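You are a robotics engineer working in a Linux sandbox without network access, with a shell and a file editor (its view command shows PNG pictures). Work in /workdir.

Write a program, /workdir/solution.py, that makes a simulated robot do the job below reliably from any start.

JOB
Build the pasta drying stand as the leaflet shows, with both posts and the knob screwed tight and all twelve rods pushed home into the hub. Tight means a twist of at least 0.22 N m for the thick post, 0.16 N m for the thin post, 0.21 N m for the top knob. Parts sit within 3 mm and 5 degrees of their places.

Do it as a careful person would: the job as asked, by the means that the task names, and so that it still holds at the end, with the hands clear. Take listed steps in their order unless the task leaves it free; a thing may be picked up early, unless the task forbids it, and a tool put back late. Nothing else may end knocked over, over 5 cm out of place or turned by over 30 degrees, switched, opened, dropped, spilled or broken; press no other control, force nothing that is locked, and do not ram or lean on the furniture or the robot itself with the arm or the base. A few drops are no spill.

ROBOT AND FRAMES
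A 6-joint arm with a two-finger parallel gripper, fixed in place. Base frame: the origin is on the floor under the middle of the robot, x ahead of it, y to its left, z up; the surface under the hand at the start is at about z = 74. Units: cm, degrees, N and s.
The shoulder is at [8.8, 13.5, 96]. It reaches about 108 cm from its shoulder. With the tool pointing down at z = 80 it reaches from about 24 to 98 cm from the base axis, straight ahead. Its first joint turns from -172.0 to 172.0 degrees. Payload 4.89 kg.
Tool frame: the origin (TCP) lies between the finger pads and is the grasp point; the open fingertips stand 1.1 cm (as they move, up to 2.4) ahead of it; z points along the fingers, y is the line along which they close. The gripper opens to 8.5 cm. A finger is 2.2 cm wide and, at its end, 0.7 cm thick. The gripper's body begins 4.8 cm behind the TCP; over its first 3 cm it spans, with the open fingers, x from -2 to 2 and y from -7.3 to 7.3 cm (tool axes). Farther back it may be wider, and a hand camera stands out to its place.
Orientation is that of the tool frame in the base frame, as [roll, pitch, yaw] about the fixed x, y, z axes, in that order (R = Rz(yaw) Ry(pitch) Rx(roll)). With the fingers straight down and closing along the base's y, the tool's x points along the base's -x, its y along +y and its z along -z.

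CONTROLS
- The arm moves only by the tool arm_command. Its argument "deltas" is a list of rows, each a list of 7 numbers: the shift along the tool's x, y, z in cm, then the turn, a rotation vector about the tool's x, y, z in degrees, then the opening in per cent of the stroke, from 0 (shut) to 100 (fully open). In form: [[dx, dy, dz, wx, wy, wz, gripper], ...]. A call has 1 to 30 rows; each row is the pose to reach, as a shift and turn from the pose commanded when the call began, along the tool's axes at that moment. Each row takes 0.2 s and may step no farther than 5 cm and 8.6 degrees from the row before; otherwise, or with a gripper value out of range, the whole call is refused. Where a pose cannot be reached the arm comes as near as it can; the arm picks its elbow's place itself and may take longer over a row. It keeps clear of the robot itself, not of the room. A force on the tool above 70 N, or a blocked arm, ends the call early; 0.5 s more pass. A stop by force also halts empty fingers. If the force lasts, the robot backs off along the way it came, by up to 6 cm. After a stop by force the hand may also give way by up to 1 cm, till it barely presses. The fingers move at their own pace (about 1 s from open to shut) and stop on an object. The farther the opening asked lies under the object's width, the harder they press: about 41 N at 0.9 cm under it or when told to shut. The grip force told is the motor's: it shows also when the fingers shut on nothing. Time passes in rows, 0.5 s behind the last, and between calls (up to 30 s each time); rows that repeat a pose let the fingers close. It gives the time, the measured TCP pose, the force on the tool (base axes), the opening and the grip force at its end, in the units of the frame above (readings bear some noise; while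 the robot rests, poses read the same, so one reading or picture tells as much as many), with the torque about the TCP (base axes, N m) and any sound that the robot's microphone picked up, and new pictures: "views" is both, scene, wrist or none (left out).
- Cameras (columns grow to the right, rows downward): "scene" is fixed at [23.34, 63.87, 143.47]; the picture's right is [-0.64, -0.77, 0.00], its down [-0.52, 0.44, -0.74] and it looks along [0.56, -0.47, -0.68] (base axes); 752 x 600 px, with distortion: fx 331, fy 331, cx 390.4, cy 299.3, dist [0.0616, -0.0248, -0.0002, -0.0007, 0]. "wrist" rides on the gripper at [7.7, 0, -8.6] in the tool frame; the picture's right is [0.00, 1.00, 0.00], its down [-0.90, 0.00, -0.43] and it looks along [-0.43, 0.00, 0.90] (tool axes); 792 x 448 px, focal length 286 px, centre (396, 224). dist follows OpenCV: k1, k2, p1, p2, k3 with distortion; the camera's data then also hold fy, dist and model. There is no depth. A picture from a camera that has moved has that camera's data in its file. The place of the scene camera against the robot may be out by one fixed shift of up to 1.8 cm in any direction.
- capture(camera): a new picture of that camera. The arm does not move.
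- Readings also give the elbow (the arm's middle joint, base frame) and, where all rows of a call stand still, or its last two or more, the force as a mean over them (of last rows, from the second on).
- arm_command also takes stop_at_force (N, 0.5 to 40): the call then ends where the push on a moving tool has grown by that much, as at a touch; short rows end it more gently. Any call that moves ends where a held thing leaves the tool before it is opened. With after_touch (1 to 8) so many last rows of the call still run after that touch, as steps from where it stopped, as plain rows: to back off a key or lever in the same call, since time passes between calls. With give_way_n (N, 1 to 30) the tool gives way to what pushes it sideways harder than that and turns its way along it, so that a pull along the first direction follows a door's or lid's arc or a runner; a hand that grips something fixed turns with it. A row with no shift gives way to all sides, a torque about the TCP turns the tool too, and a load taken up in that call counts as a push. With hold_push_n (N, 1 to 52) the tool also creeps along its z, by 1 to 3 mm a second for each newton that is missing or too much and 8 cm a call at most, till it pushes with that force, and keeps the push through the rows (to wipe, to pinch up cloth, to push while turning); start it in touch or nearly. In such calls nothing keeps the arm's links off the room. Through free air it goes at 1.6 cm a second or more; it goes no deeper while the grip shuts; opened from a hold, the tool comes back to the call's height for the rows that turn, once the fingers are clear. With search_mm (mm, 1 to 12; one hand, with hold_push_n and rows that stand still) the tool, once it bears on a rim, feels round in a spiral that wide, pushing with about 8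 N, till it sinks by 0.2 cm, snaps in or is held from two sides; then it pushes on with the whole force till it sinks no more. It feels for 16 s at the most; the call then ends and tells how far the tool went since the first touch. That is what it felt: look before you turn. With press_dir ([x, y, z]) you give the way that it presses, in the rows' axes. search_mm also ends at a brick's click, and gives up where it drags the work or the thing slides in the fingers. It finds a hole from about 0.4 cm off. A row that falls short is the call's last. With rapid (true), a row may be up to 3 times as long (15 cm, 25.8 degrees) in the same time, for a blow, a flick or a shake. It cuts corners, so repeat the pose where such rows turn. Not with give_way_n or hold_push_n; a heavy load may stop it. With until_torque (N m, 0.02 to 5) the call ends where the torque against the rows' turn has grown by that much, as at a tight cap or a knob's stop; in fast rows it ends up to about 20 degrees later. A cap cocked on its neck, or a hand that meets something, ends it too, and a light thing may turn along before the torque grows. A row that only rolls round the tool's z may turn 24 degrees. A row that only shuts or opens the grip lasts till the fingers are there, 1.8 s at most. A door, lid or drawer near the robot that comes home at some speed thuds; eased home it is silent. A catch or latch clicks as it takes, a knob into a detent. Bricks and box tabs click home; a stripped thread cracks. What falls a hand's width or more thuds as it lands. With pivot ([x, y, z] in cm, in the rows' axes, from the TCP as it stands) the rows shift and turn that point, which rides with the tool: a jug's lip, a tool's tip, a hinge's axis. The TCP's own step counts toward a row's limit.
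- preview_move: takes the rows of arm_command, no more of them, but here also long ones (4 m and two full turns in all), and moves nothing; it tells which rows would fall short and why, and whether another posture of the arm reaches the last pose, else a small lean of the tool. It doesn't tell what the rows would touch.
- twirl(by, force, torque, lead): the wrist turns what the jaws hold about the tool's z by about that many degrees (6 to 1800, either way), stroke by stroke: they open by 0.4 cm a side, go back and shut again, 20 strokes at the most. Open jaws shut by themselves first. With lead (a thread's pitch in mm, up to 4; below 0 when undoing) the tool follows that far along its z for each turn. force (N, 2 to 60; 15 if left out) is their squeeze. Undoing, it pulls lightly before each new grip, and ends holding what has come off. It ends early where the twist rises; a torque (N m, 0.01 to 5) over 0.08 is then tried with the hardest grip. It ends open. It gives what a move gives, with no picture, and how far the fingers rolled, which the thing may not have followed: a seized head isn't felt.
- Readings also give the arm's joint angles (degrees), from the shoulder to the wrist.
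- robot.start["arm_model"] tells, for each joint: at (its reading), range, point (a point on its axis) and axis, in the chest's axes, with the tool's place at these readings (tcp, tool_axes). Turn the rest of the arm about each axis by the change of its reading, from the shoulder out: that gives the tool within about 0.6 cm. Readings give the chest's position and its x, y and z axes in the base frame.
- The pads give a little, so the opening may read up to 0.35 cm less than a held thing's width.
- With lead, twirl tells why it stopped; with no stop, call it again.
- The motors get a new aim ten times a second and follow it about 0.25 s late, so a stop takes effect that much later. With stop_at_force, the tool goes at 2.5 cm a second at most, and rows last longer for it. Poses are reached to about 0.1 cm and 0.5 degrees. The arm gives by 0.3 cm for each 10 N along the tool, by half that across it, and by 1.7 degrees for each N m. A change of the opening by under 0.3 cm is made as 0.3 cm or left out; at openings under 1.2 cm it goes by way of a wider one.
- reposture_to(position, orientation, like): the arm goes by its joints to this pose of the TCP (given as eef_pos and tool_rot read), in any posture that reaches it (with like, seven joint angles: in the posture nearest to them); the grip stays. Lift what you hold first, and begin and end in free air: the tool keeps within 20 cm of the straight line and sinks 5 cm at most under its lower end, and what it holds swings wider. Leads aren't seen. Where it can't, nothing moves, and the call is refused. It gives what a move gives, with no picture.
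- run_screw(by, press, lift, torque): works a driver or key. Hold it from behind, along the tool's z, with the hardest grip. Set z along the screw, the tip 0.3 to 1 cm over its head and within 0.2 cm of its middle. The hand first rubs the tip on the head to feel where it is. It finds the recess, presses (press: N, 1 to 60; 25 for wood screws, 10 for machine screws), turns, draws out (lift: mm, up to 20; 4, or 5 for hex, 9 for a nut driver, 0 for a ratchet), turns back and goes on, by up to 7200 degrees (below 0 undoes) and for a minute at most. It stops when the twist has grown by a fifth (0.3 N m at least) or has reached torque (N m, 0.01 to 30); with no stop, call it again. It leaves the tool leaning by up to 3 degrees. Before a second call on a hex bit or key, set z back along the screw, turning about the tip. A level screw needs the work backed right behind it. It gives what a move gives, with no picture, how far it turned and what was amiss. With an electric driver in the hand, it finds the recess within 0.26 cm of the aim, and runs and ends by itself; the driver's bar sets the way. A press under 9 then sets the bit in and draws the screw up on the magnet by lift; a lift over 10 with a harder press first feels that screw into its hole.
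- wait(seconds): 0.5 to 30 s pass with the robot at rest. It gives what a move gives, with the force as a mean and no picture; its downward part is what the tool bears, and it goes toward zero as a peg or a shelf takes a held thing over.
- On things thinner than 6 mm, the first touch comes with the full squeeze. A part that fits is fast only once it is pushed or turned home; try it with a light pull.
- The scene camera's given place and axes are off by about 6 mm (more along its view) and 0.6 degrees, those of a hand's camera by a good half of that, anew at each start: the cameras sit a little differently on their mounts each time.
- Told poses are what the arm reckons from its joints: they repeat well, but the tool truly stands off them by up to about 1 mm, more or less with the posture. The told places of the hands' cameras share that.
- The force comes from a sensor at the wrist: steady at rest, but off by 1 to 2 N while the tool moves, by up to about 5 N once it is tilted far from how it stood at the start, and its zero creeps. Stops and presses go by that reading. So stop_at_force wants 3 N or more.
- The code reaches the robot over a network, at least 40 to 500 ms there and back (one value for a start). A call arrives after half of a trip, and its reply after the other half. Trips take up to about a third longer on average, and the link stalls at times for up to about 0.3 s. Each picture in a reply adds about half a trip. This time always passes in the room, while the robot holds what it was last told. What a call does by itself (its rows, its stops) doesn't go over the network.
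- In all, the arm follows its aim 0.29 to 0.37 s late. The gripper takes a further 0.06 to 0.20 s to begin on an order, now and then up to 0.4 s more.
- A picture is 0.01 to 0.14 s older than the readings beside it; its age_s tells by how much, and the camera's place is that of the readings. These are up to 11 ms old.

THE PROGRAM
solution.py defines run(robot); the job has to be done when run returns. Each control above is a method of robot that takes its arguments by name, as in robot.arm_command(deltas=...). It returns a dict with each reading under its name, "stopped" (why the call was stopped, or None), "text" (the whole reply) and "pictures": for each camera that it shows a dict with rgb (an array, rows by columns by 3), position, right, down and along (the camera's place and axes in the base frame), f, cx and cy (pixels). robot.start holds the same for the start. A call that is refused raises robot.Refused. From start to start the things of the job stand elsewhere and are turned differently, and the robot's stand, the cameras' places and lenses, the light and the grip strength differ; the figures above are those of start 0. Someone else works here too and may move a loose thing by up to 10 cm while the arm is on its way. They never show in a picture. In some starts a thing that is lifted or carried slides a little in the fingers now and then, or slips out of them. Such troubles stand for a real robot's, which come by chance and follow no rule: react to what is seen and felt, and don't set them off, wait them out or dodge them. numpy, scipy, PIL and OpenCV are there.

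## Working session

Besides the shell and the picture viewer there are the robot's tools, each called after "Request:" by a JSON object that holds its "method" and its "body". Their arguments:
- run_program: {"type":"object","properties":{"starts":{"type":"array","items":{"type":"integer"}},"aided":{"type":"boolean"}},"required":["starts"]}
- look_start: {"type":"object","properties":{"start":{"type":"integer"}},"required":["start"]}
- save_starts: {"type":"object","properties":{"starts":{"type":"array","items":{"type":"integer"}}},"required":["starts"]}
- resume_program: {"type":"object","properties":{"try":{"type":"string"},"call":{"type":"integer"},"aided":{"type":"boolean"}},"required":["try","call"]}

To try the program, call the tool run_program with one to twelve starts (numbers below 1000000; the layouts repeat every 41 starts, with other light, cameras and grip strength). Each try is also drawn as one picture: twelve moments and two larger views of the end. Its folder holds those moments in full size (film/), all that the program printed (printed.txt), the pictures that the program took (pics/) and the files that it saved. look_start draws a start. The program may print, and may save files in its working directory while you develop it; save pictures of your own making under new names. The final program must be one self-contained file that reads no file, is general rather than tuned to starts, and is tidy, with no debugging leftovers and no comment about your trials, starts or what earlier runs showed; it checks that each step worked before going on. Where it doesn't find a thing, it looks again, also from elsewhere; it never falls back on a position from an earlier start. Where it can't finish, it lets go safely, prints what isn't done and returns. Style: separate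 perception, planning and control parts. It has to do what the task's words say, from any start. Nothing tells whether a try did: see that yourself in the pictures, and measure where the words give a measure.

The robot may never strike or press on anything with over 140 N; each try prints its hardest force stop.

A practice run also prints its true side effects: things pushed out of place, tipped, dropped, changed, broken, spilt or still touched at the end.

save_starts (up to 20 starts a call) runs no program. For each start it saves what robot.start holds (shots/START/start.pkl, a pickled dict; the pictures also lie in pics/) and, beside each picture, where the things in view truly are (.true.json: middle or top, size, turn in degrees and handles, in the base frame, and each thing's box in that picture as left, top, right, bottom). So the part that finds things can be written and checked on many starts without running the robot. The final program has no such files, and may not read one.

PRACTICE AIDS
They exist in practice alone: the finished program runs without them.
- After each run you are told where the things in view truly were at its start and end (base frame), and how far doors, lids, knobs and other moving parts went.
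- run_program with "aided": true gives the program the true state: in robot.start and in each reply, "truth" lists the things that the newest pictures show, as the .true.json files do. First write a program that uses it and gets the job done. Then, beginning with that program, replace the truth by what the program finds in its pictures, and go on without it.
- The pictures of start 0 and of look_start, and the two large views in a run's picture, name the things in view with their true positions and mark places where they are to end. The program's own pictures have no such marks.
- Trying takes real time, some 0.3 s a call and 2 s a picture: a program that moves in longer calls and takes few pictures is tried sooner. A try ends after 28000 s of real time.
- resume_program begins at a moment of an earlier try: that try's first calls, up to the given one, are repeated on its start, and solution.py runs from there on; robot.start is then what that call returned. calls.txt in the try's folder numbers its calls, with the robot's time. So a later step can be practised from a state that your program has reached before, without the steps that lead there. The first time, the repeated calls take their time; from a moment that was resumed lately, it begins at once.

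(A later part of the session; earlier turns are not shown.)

```bash
cd /workdir && cat src/00_head.py src/10_parts.py
```

```text
"""Builds the pasta drying stand with one arm and its wrist camera.

Sections: geometry, parts, perception, planning, control, job.
Units are cm, degrees, N and N m; places are in the robot's base frame.
"""
from copy import copy
from dataclasses import dataclass, replace
from functools import partial
from itertools import product

import cv2
import numpy as np
from scipy.ndimage import gaussian_filter1d, map_coordinates
from scipy.spatial import KDTree
from scipy.spatial.transform import Rotation

# =============================================================================
# Geometry
# =============================================================================

X, Y, Z = np.eye(3)
norm = np.linalg.norm


def unit(v):
    return v / np.maximum(norm(v, axis=-1, keepdims=True), 1e-9)


def dot(a, b):
    return np.sum(a * b, axis=-1)


def flat(v):
    """The horizontal part of a vector."""
    return v * [1, 1, 0]


def heading(degrees):
    """Horizontal unit vectors at the given azimuths."""
    a = np.radians(degrees)
    return np.stack([np.cos(a), np.sin(a), np.zeros_like(a)], axis=-1)


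def azimuth(v):
    return np.degrees(np.arctan2(v[..., 1], v[..., 0]))


def wrap(degrees):
    return (degrees + 180) % 360 - 180


def angle(a, b):
    return np.degrees(np.arccos(np.clip(dot(unit(a), unit(b)), -1, 1)))


def turn(vector):
    """Rotation matrix of a rotation vector in degrees."""
    return Rotation.from_rotvec(np.asarray(vector, float), degrees=True).as_matrix()


def turn_vector(matrix):
    return Rotation.from_matrix(matrix).as_rotvec(degrees=True)


def swing(a, b):
    """The smallest rotation that takes direction a to direction b."""
    return turn(unit(np.cross(a, b)) * angle(a, b))


def across(axis):
    """Two unit vectors at right angles to an axis and to each other."""
    u = unit(np.cross(axis, np.where(abs(axis[..., 2:]) < 0.9, Z, X)))
    return u, np.cross(axis, u)


@dataclass(frozen=True, eq=False)
class Pose:
    p: np.ndarray
    R: np.ndarray

    def __matmul__(self, other):
        return Pose(self.world(other.p), self.R @ other.R)

    def world(self, points):
        return points @ self.R.T + self.p

    def local(self, points):
        return (points - self.p) @ self.R

    def inverse(self):
        return Pose(-self.p @ self.R, self.R.T)

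    def shifted(self, by):
        return Pose(self.p + by, self.R)


def small_motion(x):
    """The pose of a shift and a rotation vector."""
    return Pose(x[:3], turn(x[3:]))


def pointing_down(yaw, lean=0.0):
    """Tool orientation whose -x heads along yaw, the fingers leaning that way by lean."""
    return turn(Z * yaw) @ turn(-Y * lean) @ np.diag([-1.0, 1.0, -1.0])


@dataclass(frozen=True, eq=False)
class Solid:
    """A box, or a cylinder about its own z, given by its middle and half sizes."""
    pose: Pose
    half: np.ndarray
    round: bool = False
    bore: float = 0.0     # the inner radius of a ring, or half the gap along x between two slabs

    def coordinates(self, points):
        """The x, y and z of points in the solid's frame, along the first axis."""
        return np.tensordot(self.pose.R, points - self.pose.p, (0, -1))

    def distance(self, points):
        x, y, z = abs(self.coordinates(points))
        spans = (np.sqrt(x * x + y * y), z) if self.round else (x, y, z)
        q = np.array([span - half for span, half in zip(spans, self.half[-len(spans):])])
        if self.bore:
            q[0] = np.maximum(q[0], self.bore - spans[0])
        return np.sqrt(np.sum(np.maximum(q, 0) ** 2, axis=0)) + np.minimum(q.max(axis=0), 0)

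    def hides(self, eye, points):
        """Whether the line of sight from the eye to each of a list of points passes through the solid."""
        start, half = self.coordinates(eye)[:, None], self.half[:, None] - 0.04
        way = self.coordinates(points) - start + 1e-9
        middle, span = -start / way, abs(half / way)
        enter, leave = (middle - span).max(axis=0), (middle + span).min(axis=0)
        if self.round:
            a, b = way[0] ** 2 + way[1] ** 2, way[0] * start[0] + way[1] * start[1]
            root = np.sqrt(np.maximum(b * b - a * (start[0] ** 2 + start[1] ** 2 - half[0] ** 2), 0))
            enter, leave = np.maximum(enter, (-b - root) / a), np.minimum(leave, (root - b) / a)
        return np.maximum(enter, 0) < np.minimum(leave, 1)


def box(frame, x, y, z):
    """A box spanning the given ranges in a frame."""
    spans = np.array([x, y, z], float)
    return Solid(Pose(frame.world(spans.mean(axis=1)), frame.R), abs(np.diff(spans)[:, 0]) / 2)


def upright(place, yaw=0.0):
    return Pose(np.asarray(place, float), turn(Z * yaw))


# =============================================================================
# Parts
# =============================================================================

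TABLE = 74.0
TABLE_SIZE = (72.0, 130.0)
STUD_RADIUS = 0.4
PITCH = 0.125
RODS = 12


@dataclass(frozen=True, eq=False)
class Part:
    """A turned part. Heights count from its bottom face along its axis."""
    name: str
    colour: str
    lumps: tuple          # convex profiles of (height, radius), the main body first
    seat: float = 0.0     # where the next part rests on it
    stud: float = 0.0     # where its stud ends
    hole: tuple = ()      # (height, radius) of a bore seen from above
    twist: float = 0.0    # the torque at which it counts as tight
    thread: float = 0.0   # how far it sinks as it is screwed down
    count: int = 1

    @property
    def length(self):
        return self.lumps[0][-1][0]

    @property
    def radius(self):
        return max(r for _, r in self.lumps[0])

    def rise(self, axis):
        """How high the main body's middle is over its lowest point, with the axis in a given direction."""
        return self.radius * norm(flat(axis)) + self.length / 2 * abs(axis[2])


FOOT = Part("marble foot", "white", (((0, 9.5), (2.0, 9.5), (2.2, 9.3)),), seat=2.2, stud=4.4)
DISH = Part("flour dish", "blue", (((0, 6.95), (2.4, 7.47)),), seat=0.4, hole=(0.4, 0.46))
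THICK = Part("thick post", "walnut", (((0, 1.8), (9.0, 1.8)),), seat=9.0, stud=10.8, twist=0.22, thread=0.5)
THIN = Part("thin post", "wood", (((0, 1.4), (8.5, 1.4)),), seat=8.5, stud=14.7, twist=0.16, thread=0.5)
HUB = Part("rod hub", "wood", (((0, 4.93), (2.4, 4.93)), ((2.4, 2.0), (3.6, 2.0))),
           seat=3.6, hole=(3.6, 0.45))
COLLAR = Part("brass collar", "brass", (((0, 1.4), (1.0, 1.4)),), seat=1.0)
KNOB = Part("top knob", "red", (((0, 1.57), (2.4, 1.63), (2.75, 1.53), (3.05, 1.22), (3.3, 0.7), (3.4, 0.1)),),
            twist=0.21, thread=0.75)
ROD = Part("drying rod", "beige", (((0, 0.5), (15.0, 0.5)),), count=RODS)
STACK = (FOOT, DISH, THICK, THIN, HUB, COLLAR, KNOB)

DISH_SLOPE = 12.5        # of its wall, from upright
DISH_INSIDE = 6.6        # its inner radius
ROD_FACET = 22.5         # a rod that is rolled by other than whole facets settles askew in its hole
REST_HEIGHT = 2.1        # a rod's axis over the table while it lies in its rest
REST_DEPTH = 1.5         # and over the rest's bottom
REST_RAILS = (4.4, 5.6)  # the rails' inner and outer faces from the rest's middle
HOLE_HEIGHT = 1.2        # the hub's side holes over its bottom face
HOLE_BOTTOM = 2.6        # their inner ends from the hub's axis
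HOLE_RADIUS = 0.57
HOLE_DEPTH = HUB.radius - HOLE_BOTTOM
STROKE = 8.5             # the gripper's full opening
PADS = Pose(Z * 1.3, np.eye(3))     # where the pads bear on a part, in the tool frame
LEAFLET_WIDTH, LEAFLET_SLANT, LEAFLET_LEAN, LEAFLET_DEPTH = 42.0, 30.6, 30.0, 19.3


def level(part):
    """The height of a part's bottom face in the finished stand."""
    return TABLE + sum(p.seat for p in STACK[:STACK.index(part)])


def stud_end(part):
    """The height of the stud's end over which a part goes."""
    return max(level(below) + below.stud for below in STACK[:STACK.index(part)])


@dataclass(frozen=True, eq=False)
class Thing:
    """A part at a place: the middle of its bottom face and the direction of its axis."""
    part: Part
    base: np.ndarray
    axis: np.ndarray

    @staticmethod
    def about(part, centre, axis):
        return Thing(part, centre - axis * part.length / 2, axis)

    @property
    def centre(self):
        return self.at(self.part.length / 2)

    @property
    def frame(self):
        return Pose(self.base, np.column_stack([*across(self.axis), self.axis]))

    @property
    def lying(self):
        return self.part is ROD or abs(self.axis[2]) < 0.6

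    @property
    def overturned(self):
        return self.part is HUB and self.axis[2] < 0

    def at(self, height):
        return self.base + self.axis * height

    def moved(self, pose):
        return Thing(self.part, pose.world(self.base), pose.R @ self.axis)

    def slid(self, by):
        return replace(self, base=self.at(by))

    def reversed(self):
        return Thing.about(self.part, self.centre, -self.axis)

    def apart(self, other):
        """The greater of the distances between the two things' ends."""
        return max(norm(self.at(h) - other.at(h)) for h in (0, self.part.length))

    def shell(self):
        """Points spread over the surface."""
        circle = heading(np.arange(0, 360, 15 if self.part.radius > 3 else 60))
        return np.vstack([s.pose.world(circle * s.half[0] + Z * h) for s in self.solids()
                          for h in np.linspace(-s.half[2], s.half[2], int(s.half[2]) + 2)])

    def solids(self):
        spans = [(lump[0][0], lump[-1][0], max(r for _, r in lump)) for lump in self.part.lumps]
        if self.part.stud:
            spans.append((self.part.length, self.part.stud, STUD_RADIUS))
        R = self.frame.R
        return [Solid(Pose(self.at((low + high) / 2), R), np.array([r, r, (high - low) / 2]), True)
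                for low, high, r in spans]


def solids_of(things):
    return [solid for thing in things for solid in thing.solids()]


def obstacles_of(things):
    """The solids of things, with the dish's inside left free."""
    return [replace(solid, bore=DISH_INSIDE * (thing.part is DISH)) for thing in things for solid in thing.solids()]


def fingertip(opening):
    """How far the fingertips stand ahead of the TCP."""
    return 2.4 - 1.3 * (opening / STROKE) ** 2.5


def finger_boxes(opening):
    """Spans (x, y, z) in the tool frame of the pads, the fingers' backs and their links."""
    y, tip = opening / 2, fingertip(opening)
    side = [((-1.12, 1.12), (y, y + 0.75), (tip - 3.9, tip)),
            ((-1.12, 1.12), (y + 0.6, y + 1.5), (tip - 5.0, tip - 1.9)),
            ((-1.6, 1.6), (y + 0.1, min(y + 4.7, 7.3)), (tip - 8.5, tip - 4.6))]
    return side + [(x, (-far, -near), z) for x, (near, far), z in side]


def leaflet_solids(frame):
    """The sheet and its back leg; the frame lies on the sheet's lower edge, x pointing back."""
    width = (-LEAFLET_WIDTH / 2, LEAFLET_WIDTH / 2)
    sheet = frame @ Pose(np.zeros(3), turn(Y * LEAFLET_LEAN))
    ridge = frame.local(sheet.world(Z * LEAFLET_SLANT))
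    return [box(sheet, (0, 3), width, (0, LEAFLET_SLANT - 0.5)),
            box(frame, (ridge[0] - 0.5, LEAFLET_DEPTH), width, (0, ridge[2]))]
```

```bash
cd /workdir && cat src/40_control.py; cat dev/hook.py; cat drop.sh; ls dev
```

```text
# =============================================================================
# Control
# =============================================================================

GIVE = 0.012             # cm that the arm gives sideways for each newton
SCATTER = np.array([0.15, 0.15, 0.15, 0.5, 0.5, 0.5])     # how closely the tool reaches a commanded pose


class Mishap(Exception):
    """A step did not go as planned; it may be tried again."""


class Arm:
    """Moves the tool through poses in the base frame and keeps the newest readings."""

    def __init__(self, robot, camera):
        self.robot, self.camera = robot, camera
        self.reply = robot.start
        self.aim = self.pose       # the commanded pose, from which rows count
        self.opening = STROKE

    @property
    def pose(self):
        turns = Rotation.from_euler("xyz", self.reply["tool_rot"], degrees=True).as_matrix()
        return Pose(np.array(self.reply["eef_pos"], float), turns)

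    @property
    def width(self):
        return self.reply["grip_width"]

    @property
    def squeeze(self):
        return self.reply["grasp_force"]

    @property
    def roll(self):
        return self.reply["joint angles"][-1]

    @property
    def force(self):
        return np.array(self.reply["force"], float)

    @property
    def twist(self):
        return self.reply["torque"][2]

    @property
    def leant(self):
        """Whether a link of the arm touched something in the last move."""
        return "leant" in self.reply["text"]

    def send(self, rows, **options):
        """Runs rows of shift and turn at the present opening. Tells whether they ran to their end."""
        deltas = [[*map(float, row), 100 * min(self.opening, STROKE) / STROKE] for row in rows]
        try:
            self.reply = self.robot.arm_command(deltas=deltas, views="none", **options)
        except self.robot.Refused as refusal:
            raise Mishap(f"a move was refused: {refusal}") from refusal
        self.aim = self.aim @ small_motion(np.array(rows[-1], float))
        if self.reply["stopped"] or norm(self.aim.p - self.pose.p) > 0.7:
            self.aim = self.pose
        return not self.reply["stopped"]

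    def follow(self, poses, **options):
        for i in range(0, len(poses), 30):
            steps = [self.aim.inverse() @ pose for pose in poses[i:i + 30]]
            if not self.send([[*step.p, *turn_vector(step.R)] for step in steps], **options):
                return False
        return True

    def travel(self, corners, step=4.5):
        """Goes through free air by straight legs, and keeps the reckoned aim from drifting."""
        poses = []
        for start, goal in zip([self.aim, *corners], corners):
            poses += between(start, goal, step) + [goal]
        if not self.follow(poses):
            raise Mishap(f"a move was stopped: {self.reply['stopped']}")
        miss = self.aim.inverse() @ self.pose
        miss = np.append(miss.p, turn_vector(miss.R))
        self.aim = self.aim @ small_motion(miss - 0.65 * np.clip(miss, -SCATTER, SCATTER))

    def feel(self, legs, force, **options):
        """Creeps through (pose, cm a row) legs. Tells whether a touch ended the move."""
        poses, start = [], self.aim
        for goal, step in legs:
            poses += between(start, goal, step, 2)
            start = goal
        return not self.follow(poses, stop_at_force=force, **options)

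    def ease(self, direction, distance, step, force):
        """Creeps along a direction, giving way to what pushes from the side."""
        self.feel([(self.aim.shifted(direction * distance), step)], force, give_way_n=1)
        self.aim = self.pose

    def bear(self, direction, unloaded, force):
        """Goes on in tiny steps, for a few millimetres at most. Tells whether it came to push with the force."""
        for _ in range(8):
            if (unloaded - self.force) @ direction > force:
                return True
            self.follow([self.aim.shifted(direction * 0.05)] * 3)
        return False

    def search(self, direction, push):
        """Feels round for a hole while pressing along a direction."""
        way = [float(c) for c in direction @ self.aim.R]
        self.send(np.zeros((3, 6)), hold_push_n=push, search_mm=5, press_dir=way)
        self.aim = self.pose

    def give_way(self, unloaded):
        """Follows the side push of a gripped thing that stands fast, till it has all but gone."""
        for _ in range(4):
            push = flat(self.force - unloaded)
            if norm(push) < 2:
                break
            self.follow([self.aim.shifted(GIVE * push)] * 2)

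    def grip(self, opening):
        self.opening = max(opening, 0.0)
        self.send(np.zeros((2, 6)))

    def look(self):
        picture = self.robot.capture(camera="wrist")["pictures"]["wrist"]
        return View(picture, self.pose, self.width, self.camera)

    def roll_to(self, roll, place):
        """Rolls the empty hand about its own axis and centres it on a place."""
        by = roll - self.roll
        turns = np.linspace(0, by, int(abs(by) / 23.5) + 2)
        if not self.send([[*self.aim.local(place), 0, 0, a] for a in turns]):
            raise Mishap(f"the hand could not turn back: {self.reply['stopped']}")

    def spin(self, degrees, torque):
        """Turns a held screw in. Tells whether it began to resist."""
        turns = np.linspace(0, degrees, int(degrees / 23) + 2)
        return not self.send([[0, 0, PITCH * a / 360, 0, 0, a] for a in turns], until_torque=torque)

    def wrench(self, degrees):
        """Turns a held screw on slowly and gives the torque with which it resists."""
        self.send([[0, 0, 0, 0, 0, a] for a in np.arange(2, degrees + 1, 2)])
        return self.twist




# ---- development instrumentation
import pickle, time, traceback
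def _f(v): return np.array2string(np.asarray(v,float),precision=2,suppress_small=True,separator=',').replace(' ','')
_LOG=open('log.txt','w'); _N=[0]; _T={}
def _log(*a): print(*a,file=_LOG,flush=True)
_send=Arm.send
def _s(self,rows,**o):
    r=_send(self,rows,**o); l=self.reply; _N[0]+=1
    extra=[x for x in l['text'].split('\n') if not x.startswith('stopped') and x.split(':')[0] not in('clock','eef_pos','tool_rot','force','torque','grip_width','grasp_force','joint angles','elbow','chest position','chest axes',"joints allow a turn about the tool's z of",'mean force','stopped','truth') and x]
    who=[f.name for f in traceback.extract_stack()[-6:-1] if f.name not in('follow','w','_s','persist')]
    _log(' c%d t%.0f'%(_N[0],l['clock']),'/'.join(who[-2:]),len(rows),_f(l['eef_pos']),'e',_f(self.pose.p-self.aim.p),'er',_f(turn_vector((self.aim.inverse()@self.pose).R).round(1)),'q7 %.0f'%l['joint angles'][6],'F',_f(l['force']),'Tz',l['torque'][2],'w',l['grip_width'],l['grasp_force'],(l['stopped'] or '')[:48],str(extra)[:260] if extra else '')
    return r
Arm.send=_s
_look=Arm.look; _V=[]
def _l(self):
    v=_look(self); _V.append((self.reply['clock'],v.told.p,v.told.R,v.tool.p,v.tool.R,self.width)); pickle.dump(_V,open('views.pkl','wb')); _log(' look',len(_V)-1); return v
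Arm.look=_l
_fit=fit
def fit(views,thing,slack,solids=(),frame=None,reach=0.8):
    t,s=_fit(views,thing,slack,solids,frame,reach); who=traceback.extract_stack()[-2].name
    if who not in('<listcomp>','<genexpr>','find_parts'): _log('  fit',who,thing.part.name,_f(t.centre),'d',_f(t.centre-thing.centre),'ang %.1f sup %.2f'%(angle(t.axis,thing.axis),s))
    return t,s
def _wrap(name):
    f=getattr(Builder,name)
    def w(self,*a,**k):
        _log('>>',name,*[getattr(x,'name',None) or getattr(getattr(x,'part',None),'name','') for x in a]); t0=time.process_time()
        try: r=f(self,*a,**k)
        except (Mishap,Stuck) as e: _log('!!',name,e); raise
        if name=='survey':
            s=self.scene; _log('cal',_f(self.camera.error),'foot',_f(s.foot),'cpu %.0f'%(time.process_time()-t0)); [_log('   ',t.part.name,_f(t.centre),_f(t.axis)) for t in s.loose if t.part is not ROD]; _log('    rods',len(s.all(ROD)))
            pickle.dump(dict(foot=s.foot,table=(s.table.p,s.table.R),fixed=[(x.pose.p,x.pose.R,x.half,x.round) for x in s.fixed],loose=[(t.part.name,t.base,t.axis) for t in s.loose],error=self.camera.error,tint=self.camera.tint),open('scene.pkl','wb'))
            if _STOP=='survey': raise Stuck('dev stop %d'%len(s.loose))
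        if name=='check_load': _log('  load',_f(self.load.now.base),_f(self.load.now.axis),'agr %.2f %.2f'%(self.load.agreement,held_agreement(a[0],self.load.taken)),'slid %.2f'%self.load.now.apart(self.load.taken))
        if name=='measure_holes': _log('  phase %.2f'%self.scene.phase,_f(self.scene.foot))
        return r
    setattr(Builder,name,w)
for _n in ('survey','seek','take','shift','press_in','put_on','screw','tighten','measure_holes','insert_rod','recover','check_load','inspect','locate_stand','check_rods','put_back','withdraw'): _wrap(_n)
_fm=fit_mounted
def fit_mounted(views,place,solids):
    t,s=_fm(views,place,solids)
    if place.part is ROD: _log('  rodend az %.0f ex %.2f yaw %.1f droop %.1f sup %.2f'%(azimuth(place.axis),(t.at(15)-place.at(15))@place.axis,wrap(azimuth(t.axis)-azimuth(place.axis)),np.degrees(t.axis[2]),s))
    else: _log('  seat',place.part.name,_f(t.base-place.base),'sup %.2f'%s)
    return t,s
_ph=Builder.push_home
def push_home(self,home,out,u):
    r=_ph(self,home,out,u); d=self.arm.pose.p-home.p; _log('  push az %.0f bank %.0f front %.0f'%(azimuth(out),np.degrees(np.arcsin(home.R[2,1])),home.R[:,0]@out),r,_f([d@out,d@np.cross(Z,out),d[2]])); return r
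Builder.push_home=push_home
_fl=fit_loose
def fit_loose(view,guess,solids):
    t,s=_fl(view,guess,solids); _log('  loose',traceback.extract_stack()[-2].name,guess.part.name,_f(t.centre),'d',_f(t.centre-guess.centre),'ang %.1f sup %.2f agr %.2f'%(angle(t.axis,guess.axis),s,agreement(view,t,solids))); return t,s
_ho=hole_offset
def hole_offset(*a):
    r=_ho(*a); _log('  hole',r if r is None else '%.2f'%r); return r
_run=run
def run(robot):
    try: _run(robot)
    except Exception: _log(traceback.format_exc()); print(traceback.format_exc()[-600:])
    pickle.dump(_V,open('views.pkl','wb')); _log('cpu',time.process_time())
#!/bin/bash
cd /workdir; ./build.sh all; cat dev/drop.py >> solution.py; echo "_PARTS='$1'; _ROUNDS=($2); _LAST=$3" >> solution.py; python3 -m py_compile solution.py
a.png
b.png
base.py
cal0.py
cases.py
col.py
col2.py
dims.py
drop.py
dry.py
dry2.py
ed.py
endtest.py
exp_rod.py
fing.py
fit0.py
geo.py
hook.py
lib.py
m0.png
m12.png
m16.png
m4.png
m8.png
mont.py
o.png
out.png
replay.py
rods.py
run.py
slips.py
src_v1
src_v2
src_v3
src_v4
src_v5
src_v6
src_v7
src_v7a
src_v8
summ.py
t1.py
t10.py
t11.py
t12.py
t13.py
t14.py
t15.py
t2.py
t3.py
t4.py
t5.py
t6.py
t7.py
t8.py
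t9.py
t_thick.py
t_thick2.py
t_thick3.py
tile.py
tq.py
v1.py
why.py
```

```bash
cd /workdir && cat src/20_perception.py
```

```text
# =============================================================================
# Perception
# =============================================================================

# Takes log RGB to tones: log brightness, log red/green and log blue/green.
MIX = np.array([[1 / 3, 1, 0], [1 / 3, -1, -1], [1 / 3, 0, 1]], np.float32)
# Mean and spread of each colour's tones, against those of the table top.
COLOURS = {
    "table": ((-0.10, 0.00, 0.00), (0.22, 0.03, 0.04)),
    "white": ((0.45, 0.035, -0.01), (0.16, 0.03, 0.04)),
    "dark": ((-1.00, 0.04, -0.02), (0.30, 0.06, 0.06)),
    "tile": ((0.00, 0.26, -0.11), (0.30, 0.05, 0.04)),
    "blue": ((-0.30, -0.27, 0.44), (0.35, 0.10, 0.13)),
    "red": ((-0.35, 0.80, -0.07), (0.40, 0.20, 0.08)),
    "brass": ((-0.30, 0.26, -0.62), (0.50, 0.08, 0.15)),
    "wood": ((-0.35, 0.32, -0.32), (0.35, 0.06, 0.08)),
    "beige": ((0.18, 0.16, -0.23), (0.24, 0.035, 0.055)),
}
# The thick post's dark wood takes in the other browns, as its sheen and shade do.
WALNUT = ((-0.85, 0.32, -0.17), (0.45, 0.08, 0.13))

# How far a thing may be from where it is expected: shifts in cm, then turns in degrees.
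ON_TABLE = np.array([3, 3, 0.02, 0.1, 0.1, 20])
ON_STUD = np.array([0.3, 0.3, 0.5, 0.3, 0.3, 0.3])
ANYHOW = np.array([3, 3, 1, 10, 10, 20])
IN_HOLE = np.array([0.1, 0.1, 1, 3, 3, 0.1])
IN_FINGERS = np.array([0.5, 0.03, 0.5, 0.3, 2, 0.3])
IN_PINCH = np.array([1, 0.3, 1, 3, 10, 5])
MOUNT_SLACK = np.array([0.4, 0.4, 0.6, 0.4, 0.4, 0.4])


def sample(image, pixels):
    return map_coordinates(image, [pixels[..., 1], pixels[..., 0]], np.float32, order=1, mode="nearest")


def tones_of(rgb):
    return np.log(rgb + 6) @ MIX


def colour_shares(tones):
    """For each colour, an image of the belief, from 0 to 255, that a pixel has it."""
    def weight(mean, spread):
        distance = (((tones - np.float32(mean)) / np.float32(spread)) ** 2).sum(axis=2)
        return (1 + distance / 8) ** -5.5 / float(np.prod(spread))

    weights, walnut = {name: weight(*model) for name, model in COLOURS.items()}, weight(*WALNUT)
    total = sum(weights.values())
    shares = {name: w / total for name, w in weights.items()}
    shares["walnut"] = (walnut + weights["wood"] + weights["tile"]) / (walnut + total)
    return {name: (255 * share).astype(np.uint8) for name, share in shares.items()}


class Camera:
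    """What all wrist pictures share: the mount's error and the light's colour on the table."""

    def __init__(self):
        self.error = np.zeros(6)
        self.tint = None

    def table_colour(self, tones):
        """The table's tone in one picture, taken from its smooth, grey areas."""
        smooth = cv2.GaussianBlur(tones[..., 0], (0, 0), 1.5)
        rough = cv2.blur(abs(cv2.Laplacian(smooth, -1)), (15, 15))
        calm = tones[:250:2, ::2][rough[:250:2, ::2] < 0.008]
        tint = np.zeros(2) if self.tint is None else self.tint
        grey = calm
        for width in (0.2, 0.08, 0.04) if self.tint is None else (0.04,):
            near = calm[abs(calm[:, 1:] - tint).max(axis=1) < width]
            if len(near) > 500:
                grey, tint = near, np.median(near[:, 1:], axis=0)
        if len(grey) == 0:
            grey = tones.reshape(-1, 3)
        return np.array([np.percentile(grey[:, 0], 45), *(tint if self.tint is None else self.tint)])


class View:
    """One wrist picture, with where it was taken from."""

    def __init__(self, picture, tool, opening, camera):
        self.camera, self.tool = camera, tool
        self.told = Pose(np.array(picture["position"], float),
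                         np.column_stack([picture[k] for k in ("right", "down", "along")]))
        self.focal, self.middle = picture["f"], np.array([picture["cx"], picture["cy"]])
        rgb = cv2.GaussianBlur(np.asarray(picture["rgb"], np.float32), (0, 0), 0.7)
        self.size = np.array(rgb.shape[1::-1])
        self.planes = cv2.split(np.rint(rgb).astype(np.uint8))
        tones = tones_of(rgb)
        self.table = camera.table_colour(tones)
        self.shares = colour_shares(tones - np.float32(self.table))
        self.hand = [box(tool, *spans) for spans in finger_boxes(opening)]
        self.hand.append(box(tool, (-2, 2), (-7.3, 7.3), (-9, -5.4)))

    @property
    def pose(self):
        return self.told @ small_motion(self.camera.error)

    def project(self, points):
        q = self.pose.local(points)
        return self.middle + self.focal * q[..., :2] / np.maximum(q[..., 2:], 0.01)

    def sees(self, points, solids=()):
        (u, v), eye = np.moveaxis(self.project(points), -1, 0), self.pose.p
        seen = (u > 2) & (u < self.size[0] - 3) & (v > 2) & (v < self.size[1] - 3)
        framed = points[seen]
        seen[seen] = ~np.any([solid.hides(eye, framed) for solid in (*self.hand, *solids)], axis=0)
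        return seen

    def colour_at(self, colour, points):
        u, v = np.moveaxis(np.clip(np.rint(self.project(points)), 0, self.size - 1).astype(int), -1, 0)
        return self.shares[colour][v, u] / 255

    def rgb_at(self, pixels):
        return np.stack([sample(plane, pixels) for plane in self.planes], axis=-1)

    def brightness_at(self, points):
        return tones_of(self.rgb_at(self.project(points)))[..., 0]

    def signal_at(self, pixels):
        """Brightness and two colour differences, in units of the table's brightness."""
        return self.rgb_at(pixels) @ (MIX * [1, 1.5, 1.5]) / np.exp(self.table[0])


# ---- finding things by colour and shape -------------------------------------

def grid(middle, reach, step):
    """Points on the table within a distance of a place."""
    ticks = np.arange(-reach, reach + step / 2, step)
    offsets = np.stack([*np.meshgrid(ticks, ticks), np.zeros((len(ticks),) * 2)], axis=-1).reshape(-1, 3)
    return flat(middle) + Z * TABLE + offsets[norm(offsets, axis=1) <= reach]


def colour_seen(views, colour, points, solids=()):
    """The mean belief in a colour at points, over the views that see them; 0 if none does."""
    total, count = np.zeros((2, *points.shape[:-1]))
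    for view in views:
        seen = view.sees(points, solids)
        total += seen * view.colour_at(colour, points)
        count += seen
    return total / np.maximum(count, 1)


def contrast(views, colour, probes, solids):
    """How much more of a colour each candidate has just inside its outline than just outside."""
    total = weight = 0
    for view in views:
        inner, outer = probes(view.pose.p)
        seen = view.sees(inner, solids) & view.sees(outer, solids)
        gain = seen * (view.colour_at(colour, inner) - view.colour_at(colour, outer))
        trust = seen.mean(axis=-1) ** 3
        total = total + trust * gain.sum(axis=-1) / np.maximum(seen.sum(axis=-1), 1)
        weight = weight + trust
    return total / np.maximum(weight, 0.5)


def cylinder_outline(eye, centres, axes, length, radius, sides):
    """Points round the outlines of many cylinders as seen from an eye."""
    sight = centres - eye
    side = unit(np.cross(axes, sight))
    front = np.cross(side, axes) * -np.sign(dot(axes, sight) + 1e-9)[:, None]
    arc = np.radians([30, 70, 110, 150])
    flank = np.linspace(-0.8, 0.8, sides)
    around = np.concatenate([arc, -arc, np.zeros(sides), np.full(sides, np.pi)])[:, None]
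    along = np.concatenate([np.ones(4), -np.ones(4), flank, flank])[:, None]
    return (centres[:, None] + axes[:, None] * along * length / 2
            + radius * (side[:, None] * np.cos(around) + front[:, None] * np.sin(around)))


def likeness(views, part, centres, axes, solids=()):
    """How well the pictures show the part at each of many places."""
    gap, sides = np.clip(0.25 * part.radius, 0.3, 0.8), int(part.length / 2) + 1

    def probes(some, eye):
        return [cylinder_outline(eye, centres[some], axes[some], part.length + 2 * grow, part.radius + grow, sides)
                for grow in (-gap, gap)]

    batches = [slice(i, i + 2000) for i in range(0, len(centres), 2000)]
    return np.concatenate([[], *(contrast(views, part.colour, partial(probes, some), solids) for some in batches)])


def candidates(views, part, area, floor=0.0, tilt=0, solids=(), most=1):
    """The likeliest places of a part that rests at a height over the area, its axis tilted so far from upright."""
    ways = heading(np.arange(0, 360, 30 if tilt else 360)) * np.sin(np.radians(tilt)) + Z * np.cos(np.radians(tilt))
    centres = area + Z * (floor + part.rise(ways[0]))
    probes = heading(np.arange(0, 360, 90)) * 0.85 * part.radius if part.radius > 6 else np.zeros((1, 3))
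    centres = centres[colour_seen(views, part.colour, centres[:, None] + probes, solids).mean(axis=1) > 0.3]
    if tilt == 90:
        centres, axes = lines_through(centres, part)
    else:
        centres, axes = np.repeat(centres, len(ways), axis=0), np.tile(ways, (len(centres), 1))
        for share in (0.4, -0.4) if part.radius < 6 else ():
            keep = colour_seen(views, part.colour, centres + share * part.length * axes, solids) > 0.3
            centres, axes = centres[keep], axes[keep]
    scores, found = likeness(views, part, centres, axes, solids), []
    while len(found) < most and np.any(scores > 0.35):
        best = scores.argmax()
        found.append(Thing.about(part, centres[best], axes[best]))
        scores[found[-1].solids()[0].distance(centres) < 0.4] = 0
    return found


def lines_through(spots, part):
    """The middles and directions of level lines, as long as a part, that run through the spots."""
    tree, ways = KDTree(spots), heading(np.arange(0, 180, min(15, 50 * part.radius / part.length)))
    centres, axes = np.repeat(spots, len(ways), axis=0), np.tile(ways, (len(spots), 1))
    gaps = np.zeros(len(centres))
    for share in (0.42, -0.42, 0.14, -0.14, 0.28, -0.28, 0.35, -0.35):
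        gaps += tree.query(centres + share * part.length * axes, distance_upper_bound=0.4)[0] > 0.4
        centres, axes, gaps = centres[gaps < 2], axes[gaps < 2], gaps[gaps < 2]
    return centres, axes


def find_table(views, near):
    """The frame in the middle of the table top, x pointing away from the robot."""
    ticks = np.arange(-130, 131.0)
    cells = np.stack([*np.meshgrid(ticks, ticks, indexing="ij"), np.zeros((len(ticks),) * 2)], axis=-1)
    middle = flat(near) + Z * TABLE
    top = colour_seen(views, "table", cells + middle).astype(np.float32)
    size, best = np.array(TABLE_SIZE[::-1], int), (-np.inf, None)
    for yaw in azimuth(near) + np.arange(-80, 80, 1.0):
        turned = sample(top, (cells @ turn(Z * yaw).T)[..., 1::-1] - ticks[0])
        inner, whole, outer = (cv2.boxFilter(turned, -1, tuple(map(int, size + grow)), normalize=False)
                               for grow in (-5, 1, 7))
        score = (whole - inner) - (outer - whole)
        cell = np.unravel_index(score.argmax(), score.shape)
        best = max(best, (score[cell], upright(upright(middle, yaw).world(cells[cell]), yaw)), key=lambda b: b[0])
    return best[1]


def find_leaflet(views, area):
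    """The frame on the leaflet's lower edge, or None."""
    slope = np.array([np.sin(np.radians(LEAFLET_LEAN)), 0, np.cos(np.radians(LEAFLET_LEAN))])
    spots = area[colour_seen(views, "white", area + Z * 0.5) > 0.3]
    yaws = np.arange(0, 360, 2.0)
    spots, backs = np.repeat(spots, len(yaws), axis=0), np.tile(heading(yaws), (len(spots), 1))

    def on_sheet(sideways, up):
        return (spots[:, None] + np.cross(Z, backs)[:, None] * np.array(sideways)[:, None]
                + (backs * slope[0] + Z * slope[2])[:, None] * np.array(up)[:, None])

    for sideways, up, colour in ((19, 0.8, "white"), (-19, 0.8, "white"), (0, -2.5, "table")):
        keep = colour_seen(views, colour, on_sheet([sideways], [up])[:, 0]) > 0.3
        spots, backs = spots[keep], backs[keep]
    if len(spots) == 0:
        return None
    edge, rise = np.linspace(-19, 19, 9), np.linspace(2, LEAFLET_SLANT - 3, 6)

    def border(grow):
        flank = np.full(6, LEAFLET_WIDTH / 2 + grow)
        return on_sheet([*edge, *flank, *-flank], [*np.full(9, -grow), *rise, *rise])

    scores = contrast(views, "white", lambda eye: (border(-0.6), border(0.8)), ())
    best = scores.argmax()
    return upright(spots[best], azimuth(backs[best])) if scores[best] > 0.4 else None


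# ---- measuring things by their edges ----------------------------------------

def outline(view, thing):
    """Points on a thing's visible outline and bore, with their outward normals in the picture."""
    frame, solids, pieces = thing.frame, thing.solids(), []
    circle = heading(np.arange(0, 360, 7.5))
    for i, lump in enumerate(thing.part.lumps):
        rings = np.vstack([circle * r + Z * h for h, r in lump])
        pieces.append((rings, 1, solids[:i] + solids[i + 1:len(thing.part.lumps)]))
    if thing.part.hole:
        height, radius = thing.part.hole
        pieces.append((circle * radius + Z * height * (frame.local(view.pose.p)[2] > 0), -1, []))
    points, normals = [np.zeros((0, 3))], [np.zeros((0, 2))]
    for rings, outward, own in pieces:
        rings = frame.world(rings)
        rings = rings[view.pose.local(rings)[:, 2] > 1]
        if len(rings) < 3:
            continue
        pixels = view.project(rings)
        hull = cv2.convexHull(pixels.astype(np.float32), returnPoints=False)[:, 0]
        hull = np.append(hull, hull[0])
        steps = np.diff(pixels[hull], axis=0)
        run = np.append(0, np.cumsum(norm(steps, axis=1)))
        marks = np.linspace(0, run[-1], int(np.clip(run[-1] / 3, 12, 150)), endpoint=False)
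        spots = np.column_stack([np.interp(marks, run, c) for c in rings[hull].T])
        along = unit(steps[np.searchsorted(run, marks, "right") - 1])
        seen = view.sees(spots, own)
        points.append(spots[seen])
        normals.append(outward * along[seen, ::-1] * [1, -1])
    return np.vstack(points), np.vstack(normals)


@dataclass
class Edges:
    """Where a picture shows edges near a thing's outline."""
    points: np.ndarray     # on the outline
    slopes: np.ndarray     # pixels along the normal for each cm that a point moves
    offsets: np.ndarray    # pixels from the outline to the edge
    weights: np.ndarray

    def rows(self, frame):
        """How the outline's offsets change with a small motion in a frame."""
        twist = np.radians(np.cross(self.points - frame.p, self.slopes))
        return np.hstack([self.slopes @ frame.R, twist @ frame.R])

    @property
    def met(self):
        """Which points of the outline lie on an edge of the right colour."""
        return (abs(self.offsets) < np.maximum(1.2, 0.09 * norm(self.slopes, axis=1))) & (self.weights > 0.25)

    def support(self):
        return self.met.sum() / max(len(self.met), 12)


def find_edges(view, thing, reach, solids=()):
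    """Looks across the outline, up to reach cm to either side, for the part's edge."""
    points, normals = outline(view, thing)
    seen = view.sees(points, solids)
    points, normals = points[seen], normals[seen]
    pose, pixels = view.pose, view.project(points)
    scale = view.focal / pose.local(points)[:, 2:]
    slopes = scale * np.column_stack([normals, -dot(normals, pixels - view.middle) / view.focal]) @ pose.R.T
    width = np.maximum(reach * scale, 2.0)
    span = np.ceil(width.max(initial=0)) + 4
    steps = np.arange(-span, span + 0.25, 0.5)
    lines = pixels[:, None] + normals[:, None] * steps[:, None]
    change = 2 * norm(gaussian_filter1d(view.signal_at(lines), 1.4, axis=1, order=1), axis=-1)
    own = gaussian_filter1d(sample(view.shares[thing.part.colour], lines) / 255, 1.5, axis=1)
    inside, outside = np.roll(own, 5, axis=1), np.roll(own, -5, axis=1)
    merit = np.minimum(change / 0.05, 1) * (0.4 * inside + 0.6 * np.maximum(inside - outside, 0) + 0.05)
    peaks = (change >= np.roll(change, 1, axis=1)) & (change > np.roll(change, -1, axis=1))
    merit *= peaks & (abs(steps) <= width)
    best = np.argmax(merit * np.sqrt(change) * (1 - 0.4 * (steps / width) ** 2), axis=1)
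    i, best = np.arange(len(best)), np.clip(best, 1, len(steps) - 2)
    before, peak, after = (change[i, best + k] for k in (-1, 0, 1))
    shift = 0.5 * (after - before) / np.maximum(2 * peak - before - after, 1e-9)
    return Edges(points, slopes, steps[best] + 0.5 * np.clip(shift, -1, 1), merit[i, best])


def agreement(view, thing, solids=()):
    """A thing's support if each way that its outline faces counts alike, a rod's ends as much as its sides."""
    edges = find_edges(view, thing, 0.15, solids)
    ways = unit(edges.slopes)
    shares = 1 / np.maximum((ways @ ways.T > 0.85).sum(axis=1), 5)
    return shares @ edges.met / max(shares.sum(), 1)


def robust_step(rows, offsets, weights, x, slack):
    """A least-squares step that discounts stray edges and keeps x within its slack."""
    step = np.zeros(len(x))
    for scale in (8, 4, 2, 1, 0.7, 0.5, 0.5):
        w = weights / (1 + ((offsets - rows @ step) / scale) ** 2) / 2
        step = np.linalg.solve((rows.T * w) @ rows + np.diag(slack ** -2.0),
                               (rows.T * w) @ offsets - x / slack ** 2)
    return step


def fit(views, thing, slack, solids=(), frame=None, reach=0.8):
    """Moves a thing, within its slack in a frame, onto the pictures' edges. Gives its support too."""
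    frame = frame or upright(thing.centre)
    x = np.zeros(6)
    for narrowing in (1, 0.5, 0.25, 0.15, 0.15):
        moved = thing.moved(frame @ small_motion(x) @ frame.inverse())
        found = [find_edges(view, moved, reach * narrowing, solids) for view in views]
        edges = Edges(*(np.concatenate(c) for c in zip(*(vars(e).values() for e in found))))
        pivot = frame.shifted(frame.R @ x[:3])
        x = x + robust_step(edges.rows(pivot), edges.offsets, edges.weights, x, slack)
    return thing.moved(frame @ small_motion(x) @ frame.inverse()), edges.support()


def fit_loose(view, guess, solids):
    """Fits a part that rests on or over the table, if it lies also farther along its axis. Gives its support too."""
    fits = [fit([view], guess.slid(by), ON_TABLE, solids) for by in ((0, 1.2, -1.2) if guess.lying else (0,))]
    return max(fits, key=lambda f: agreement(view, f[0], solids))


def fit_mounted(views, place, solids):
    """Fits a part on its stud or in its hole, where it may stand out a little. Gives its support too."""
    slack, frame = IN_HOLE if place.part is ROD else ON_STUD, place.slid(HOLE_DEPTH / 2).frame
    fits = [fit(views, place.slid(by), slack, solids, frame, 0.6) for by in (0, 0.8, 1.6)]
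    return max(fits, key=lambda f: f[1])


def calibrate(camera, views, things, solids=()):
    """Finds the camera mount's error from upright things seen in several views; refines them too."""
    slack = np.concatenate([MOUNT_SLACK, np.full(2 * len(things), 5.0)])
    for reach in (1.5, 0.8, 0.4, 0.2, 0.15):
        rows, offsets, weights = [], [], []
        for view, (i, thing) in product(views, enumerate(things)):
            edges = find_edges(view, thing, reach, solids)
            block = np.zeros((len(edges.offsets), len(slack)))
            block[:, :6] = -edges.rows(view.pose)
            block[:, 6 + 2 * i:8 + 2 * i] = edges.slopes[:, :2]
            rows.append(block)
            offsets.append(edges.offsets)
            weights.append(edges.weights)
        x = np.concatenate([camera.error, np.zeros(2 * len(things))])
        step = robust_step(np.vstack(rows), np.concatenate(offsets), np.concatenate(weights), x, slack)
        camera.error = camera.error + step[:6]
        things = [replace(t, base=t.base + [*d, 0]) for t, d in zip(things, step[6:].reshape(-1, 2))]
    return things


def stud_contrast(views, thing, solids=()):
    """How strongly something stands out where the thing's stud should be."""
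    spots = thing.base + thing.axis * np.linspace(thing.part.length + 0.3, thing.part.stud - 0.2, 8)[:, None]
    side, strengths = across(thing.axis)[0], [0.0]
    for view in views:
        seen = spots[view.sees(spots, [*solids, thing.solids()[0]])]
        lines = view.signal_at(view.project(seen[:, None] + side * np.arange(-0.7, 0.8, 0.1)[:, None]))[..., 0]
        strengths.extend(abs(np.diff(lines, 2)).sum(axis=1))
    return np.mean(strengths)


def right_way_round(views, thing, solids=()):
    """Tells the top end of a lying part from its bottom."""
    both = (thing, thing.reversed())
    if thing.part.stud:
        return max(both, key=lambda t: stud_contrast(views, t, solids))
    if thing.part is KNOB:
        return max((fit(views, t, ON_TABLE, solids, reach=0.5) for t in both), key=lambda f: f[1])[0]
    return thing


def fit_fallen(views, guess, solids):
    """Fits a part that may have come to rest tilted or overturned.

    Gives its support too, less some doubt: more for a small part, whose tilt hardly shows.
    """
    leans = Z * np.array([[-0.45], [-0.2], [0.2], [0.45]]) if guess.lying else 0.55 * heading(np.arange(0, 360, 60))
    best = fit(views, guess, ANYHOW, solids)
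    for lean in leans if best[1] < 0.7 else ():
        tilted = Thing.about(guess.part, guess.centre, unit(guess.axis + lean))
        best = max(best, fit(views, tilted, ANYHOW, solids, reach=1.2), key=lambda f: f[1])
    thing, support = best
    if thing.part is HUB:
        overturned, other = fit(views, thing.reversed(), ANYHOW, solids)
        thing, support = (overturned, other) if other > support + 0.14 else best
    return thing, support - (0.25 if thing.part in (COLLAR, KNOB) else 0.06)


def credible(views, thing, solids):
    """Whether a fitted thing clears the table and, if it is as thin as a rod, stands out by its colour too."""
    if thing.centre[2] - thing.part.rise(thing.axis) < TABLE - 0.3:
        return False
    return thing.part is not ROD or likeness(views, ROD, thing.centre[None], thing.axis[None], solids)[0] > 0.5


def find_parts(views, part, area, solids, most, floors, fallen=False):
    """Looks for loose parts that rest on floors at some heights over the table."""
    tilts = [0] * (part is not ROD) + [90] * (part.radius < 2) + [20, 45] * (fallen and part in (THICK, THIN))
    guesses = [guess for floor, tilt in product(floors, tilts)
               for guess in candidates(views, part, area, floor, tilt, solids, most + 1)]
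    fits = [fit(views, guess, ON_TABLE, solids) for guess in guesses if guess.lying or guess.axis[2] > 0.99]
    fits += [fit_fallen(views, guess, solids) for guess in guesses if fallen]
    found = []
    for thing, support in sorted(fits, key=lambda f: -f[1]):
        new = all(other.solids()[0].distance(thing.centre) > 0.4 for other in found)
        if support > 0.55 and new and credible(views, thing, solids):
            found.append(right_way_round(views, thing, solids) if thing.lying else thing)
    return found[:most]


def hole_phase(views, hub, solids=()):
    """The azimuth of one of the hub's side holes, from the dark spots round its rim; or None."""
    angles, wave = np.arange(0, 360, 0.5), 0
    ways = heading(angles)
    for view in views:
        spots = hub.base + ways * HUB.radius + Z * (HOLE_HEIGHT + np.array([-0.25, 0, 0.25]))[:, None, None]
        tone = view.brightness_at(spots).mean(axis=0)
        tone = tone - gaussian_filter1d(tone, 30, mode="wrap")
        aside = wrap(angles - azimuth(view.pose.p - hub.base))
        window = np.cos(np.radians(2 * aside)) ** 2 * (abs(aside) < 45) * view.sees(spots[1], solids)
        wave -= np.sum(window * tone * np.exp(1j * np.radians(RODS * angles))) / max(window.sum(), 30)
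    return np.degrees(np.angle(wave)) / RODS if abs(wave) > 0.1 * len(views) else None


def hole_offset(view, mouth, out):
    """How far to the left of its expected place a hole in the hub's rim is seen; or None."""
    plane = np.array([np.cross(Z, out), Z])
    shifts = np.array(list(product(np.arange(-1.2, 1.21, 0.02), np.arange(-0.3, 0.31, 0.05))))
    rays = heading(np.linspace(-10, 190, 15))[:, :2] @ plane
    inner, outer = (view.brightness_at(mouth + (shifts @ plane)[:, None] + rays * radius)
                    for radius in (HOLE_RADIUS - 0.07, HOLE_RADIUS + 0.07))
    scores = np.sort(outer - inner, axis=1)[:, :10].mean(axis=1)
    facing = unit(view.pose.p - mouth) @ out > 0.4
    return shifts[scores.argmax(), 0] if facing and scores.max() > 0.25 else None


def fit_held(view, guess, slack=None):
    """Fits a held part, given and returned in the tool frame."""
    if slack is None:
        slack = IN_PINCH if guess.part is DISH or abs(guess.axis[1]) > 0.7 else IN_FINGERS
    return fit([view], guess.moved(view.tool), slack, frame=view.tool @ PADS, reach=0.6)[0].moved(view.tool.inverse())


def held_agreement(view, held):
    return agreement(view, held.moved(view.tool))


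def refit_held(view, before):
    """Finds a held part again, however it may have slid between the pads; or None."""
    steps = np.arange(-2, 2.1, 0.25)
    slides = [before.moved(view.tool @ PADS @ small_motion(np.array([x, 0, z, 0, tip, 0])) @ PADS.inverse())
              for x, z, tip in product(steps, steps, range(-40, 41, 5))]
    scores = likeness([view], before.part, *np.array([(t.centre, t.axis) for t in slides]).swapaxes(0, 1))
    near, far = fit_held(view, before), fit_held(view, slides[scores.argmax()].moved(view.tool.inverse()))
    seems = far if held_agreement(view, far) > held_agreement(view, near) + 0.15 else near
    if held_agreement(view, seems) < 0.35:
        return None
    eye, ends = view.tool.local(view.pose.p), [(before.at(h), seems.at(h)) for h in (0, seems.part.length)]
    return seems if any(norm(np.cross(unit(a - eye), b - a)) > 0.12 for a, b in ends) else before
```

```bash
cd /workdir && cat dev/drop.py dev/lib.py dev/why.py; sed -n 322,326p src/50_job.py; cat dev/ed.py; cat runs/049_start226/pics/545_wrist.json; ls runs/049_start226/pics/*.png | tail -32 | xargs -n1 basename | tr '\n' ' '
```

```text
# ---- practice only: drop parts near the stand
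_rng=np.random.default_rng(int(time.time()*1000)%2**31); _dropped={}
_hover=Builder.hover
def hover(self,target,lead):
    part=target.part; n=len(self.scene.filled); key=(part.name,n)
    if lead is not LIFT and _dropped.get(key,0)<_TIMES and part.name in _PARTS and (part is not ROD or n in _ROUNDS):
        _dropped[key]=_dropped.get(key,0)+1; pose=self.placing(target,lead); goal=pose.shifted(lead)
        corners=route(self.arm.aim,goal,self.arm.width,self.scene.solids(),self.load.now); poses=[]
        for a,b in zip([self.arm.aim,*corners],corners): poses+=between(a,b,3.5)
        near=[i for i,p in enumerate(poses) if norm(flat(self.load.now.moved(p).centre-self.scene.foot))<(15 if part is not ROD else 18)]
        i=int(_rng.choice(near)); self.arm.follow(poses[:i+1]); t=self.load.now.moved(self.arm.pose)
        self.arm.grip(self.arm.width+1.2); self.arm.send(np.zeros((5,6))); self.arm.grip(0)
        _log('## drop',part.name,_f(t.centre-self.scene.foot),_f(t.axis)); raise Mishap('practice drop of the '+part.name)
    return _hover(self,target,lead)
Builder.hover=hover
_seek=Builder.seek
def seek(self,*a):
    t0=time.process_time(); t=_seek(self,*a); _log('## found',t.part.name,_f(t.centre-self.scene.foot),_f(t.axis),'cpu %.0f'%(time.process_time()-t0)); return t
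Builder.seek=seek
_fill=Builder.fill
def fill(self,count):
    if count>_LAST: raise Stuck('practice ends')
    return _fill(self,count)
Builder.fill=fill
_lost=[]
_all=Scene.all
Scene.all=lambda self,part:[t for t in _all(self,part) if all(t.apart(o)>3 and t.apart(o.reversed())>3 for o in _lost)]
_persist=Builder.persist
def persist(self,step,*a):
    while True:
        try: return _persist(self,step,*a)
        except Stuck as e:
            if step.__name__!='fill' or 'practice' in str(e): raise
            _log('## GAVE UP',e); self.let_go(); _lost.extend(t for t in self.scene.all(ROD) if not self.scene.in_rest(t))
            if not self.scene.all(ROD): raise
Builder.persist=persist

_TIMES=1; _BACK=''; _back={}
_present=Builder.present
def present(self):
    v=_present(self); name=self.load.now.part.name
    if name in _BACK and name not in _back: _back[name]=1; raise Mishap('practice put back of the '+name)
    return v
Builder.present=present
import glob,json,pickle,sys,time,os
sys.path.insert(0,'/workdir/dev')
for _f in sorted(glob.glob('/workdir/src/[0-9]*.py')): exec(compile(open(_f).read(),_f,'exec'))
from geo import loadpic
from tile import tile
np.set_printoptions(precision=2,suppress=True,linewidth=160)
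_a=unit(np.array([-0.4323,0,0.9018])); CAMT=Pose(np.array([7.7,0,-8.6]),np.stack([Y,np.cross(_a,Y),_a],1))
def mkview(f,cam,w=8.5):
    p=loadpic(f); told=Pose(p['position'],np.column_stack([p[k] for k in('right','down','along')]))
    v=View(p,told@CAMT.inverse(),w,cam); v.rgb=p['rgb']; return v
def draw(v,things,solids=(),box_=None,s=1,reach=0.15):
    im=cv2.resize(v.rgb[...,::-1],None,fx=s,fy=s,interpolation=cv2.INTER_CUBIC)
    for t in things:
        e=find_edges(v,t,reach,solids); near=(abs(e.offsets)<np.maximum(1.2,0.09*norm(e.slopes,axis=1)))&(e.weights>0.25)
        for u,k in zip(v.project(e.points),near):
            x,y=((u+.5)*s).astype(int); im[y:y+1+(s>1),x:x+1+(s>1)]=(0,255,0) if k else (255,0,255)
    if box_ is not None:
        x0,y0,x1,y1=[int(c*s) for c in box_]; im=im[max(y0,0):y1,max(x0,0):x1]
    return im
def crop(v,t,half=100,s=2,things=None,solids=()):
    c=np.clip(v.project(t.centre),half,v.size-half); return draw(v,things or [t],solids,(*(c-half),*(c+half)),s)
import sys; from run import *
for d,name in [a.split(':') for a in sys.argv[1:]]:
    r=Run(glob.glob('/workdir/runs/03[012]_start'+d)[0]); sc=r.scene(); part=[p for p in STACK if name in p.name][0]
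    for p in STACK[1:STACK.index(part)]: sc.forget(sc.all(p)[0]); sc.built.append(p); sc.tight.add(p)
    t=sc.all(part)[0]; lf=sc.fixed[-1].pose; lo=lf.local(t.centre)
    print(d,name,t.centre,'R %.1f'%norm(flat(t.centre-BASE_AXIS)),'axis vs radial %.0f'%wrap(azimuth(t.axis)-azimuth(t.centre-BASE_AXIS)),'leaflet-local x %.1f y %.1f'%(lo[0]+sc.fixed[-1].half[0]+LEAFLET_SLANT*.5-.5,lo[1]),'back vs radial %.0f'%wrap(azimuth(lf.R[:,0])-azimuth(t.centre-BASE_AXIS)), 'foot R %.0f'%norm(flat(sc.foot-BASE_AXIS)))
    G=grasps(t); P=[g.pose for g in G]; sol=sc.solids(t)
    g0=clearance(*unpack(P),G[0].opening,sol); g9=least_gap(P,[lambda R,by=by:-by*R[...,2] for by in (0,4,9)],G[0].opening,sol); gn=clearance(*unpack(P),G[0].opening,[])
    if len(G)<20:
        print('  free',gn.round(1),'\n  at',g0.round(1),'\n  all',g9.round(1))
        print('  place',[None if (x:=plan_placing(g.held,0,g.opening,sc.mounted(part),sol)) is None else round(x[0],1) for g in G])
    else:
        for i in np.argsort(-g9)[:4]: print('   ',i//7*15,(0,10,-10,20,-20,30,40)[i%7],gn[i].round(1),g0[i].round(2),g9[i].round(2), plan_placing(G[i].held,0,G[i].opening,sc.mounted(part),sol) is not None)
        print('   reach',(gn>0).sum())

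    def inspect(self, place):
        """Looks for a part at its place in the stand. Gives it as it is seen, or None."""
        views = self.look_closely(place.centre, 18 + 1.5 * place.part.radius, 2, leans=(25, 35, 10), apart=30)
        seen, support = fit_mounted(views, place, self.scene.screens(ROD) if place.part is ROD else ())
def sub(p,old,new,cnt=1):
    s=open(p).read(); assert s.count(old)>=1,(p,old); open(p,'w').write(s.replace(old,new) if cnt==0 else s.replace(old,new,cnt))
def between(p,a,b,new):
    s=open(p).read(); i=s.index(a); j=s.index(b,i) if b else len(s); open(p,'w').write(s[:i]+new+s[j:])
{"position": [65.64, -9.52, 105.29], "right": [0.2903, -0.957, 0.0036], "down": [-0.8626, -0.2601, 0.4339], "along": [-0.4143, -0.1291, -0.901], "f": 285.9, "cx": 396.0, "cy": 224.0, "age_s": 0.106}433_wrist.png 435_wrist.png 437_wrist.png 439_wrist.png 442_wrist.png 444_wrist.png 447_wrist.png 456_wrist.png 459_wrist.png 461_wrist.png 464_wrist.png 475_wrist.png 478_wrist.png 480_wrist.png 487_wrist.png 489_wrist.png 491_wrist.png 493_wrist.png 495_wrist.png 498_wrist.png 500_wrist.png 503_wrist.png 505_wrist.png 508_wrist.png 519_wrist.png 522_wrist.png 524_wrist.png 527_wrist.png 536_wrist.png 540_wrist.png 542_wrist.png 545_wrist.png 
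```

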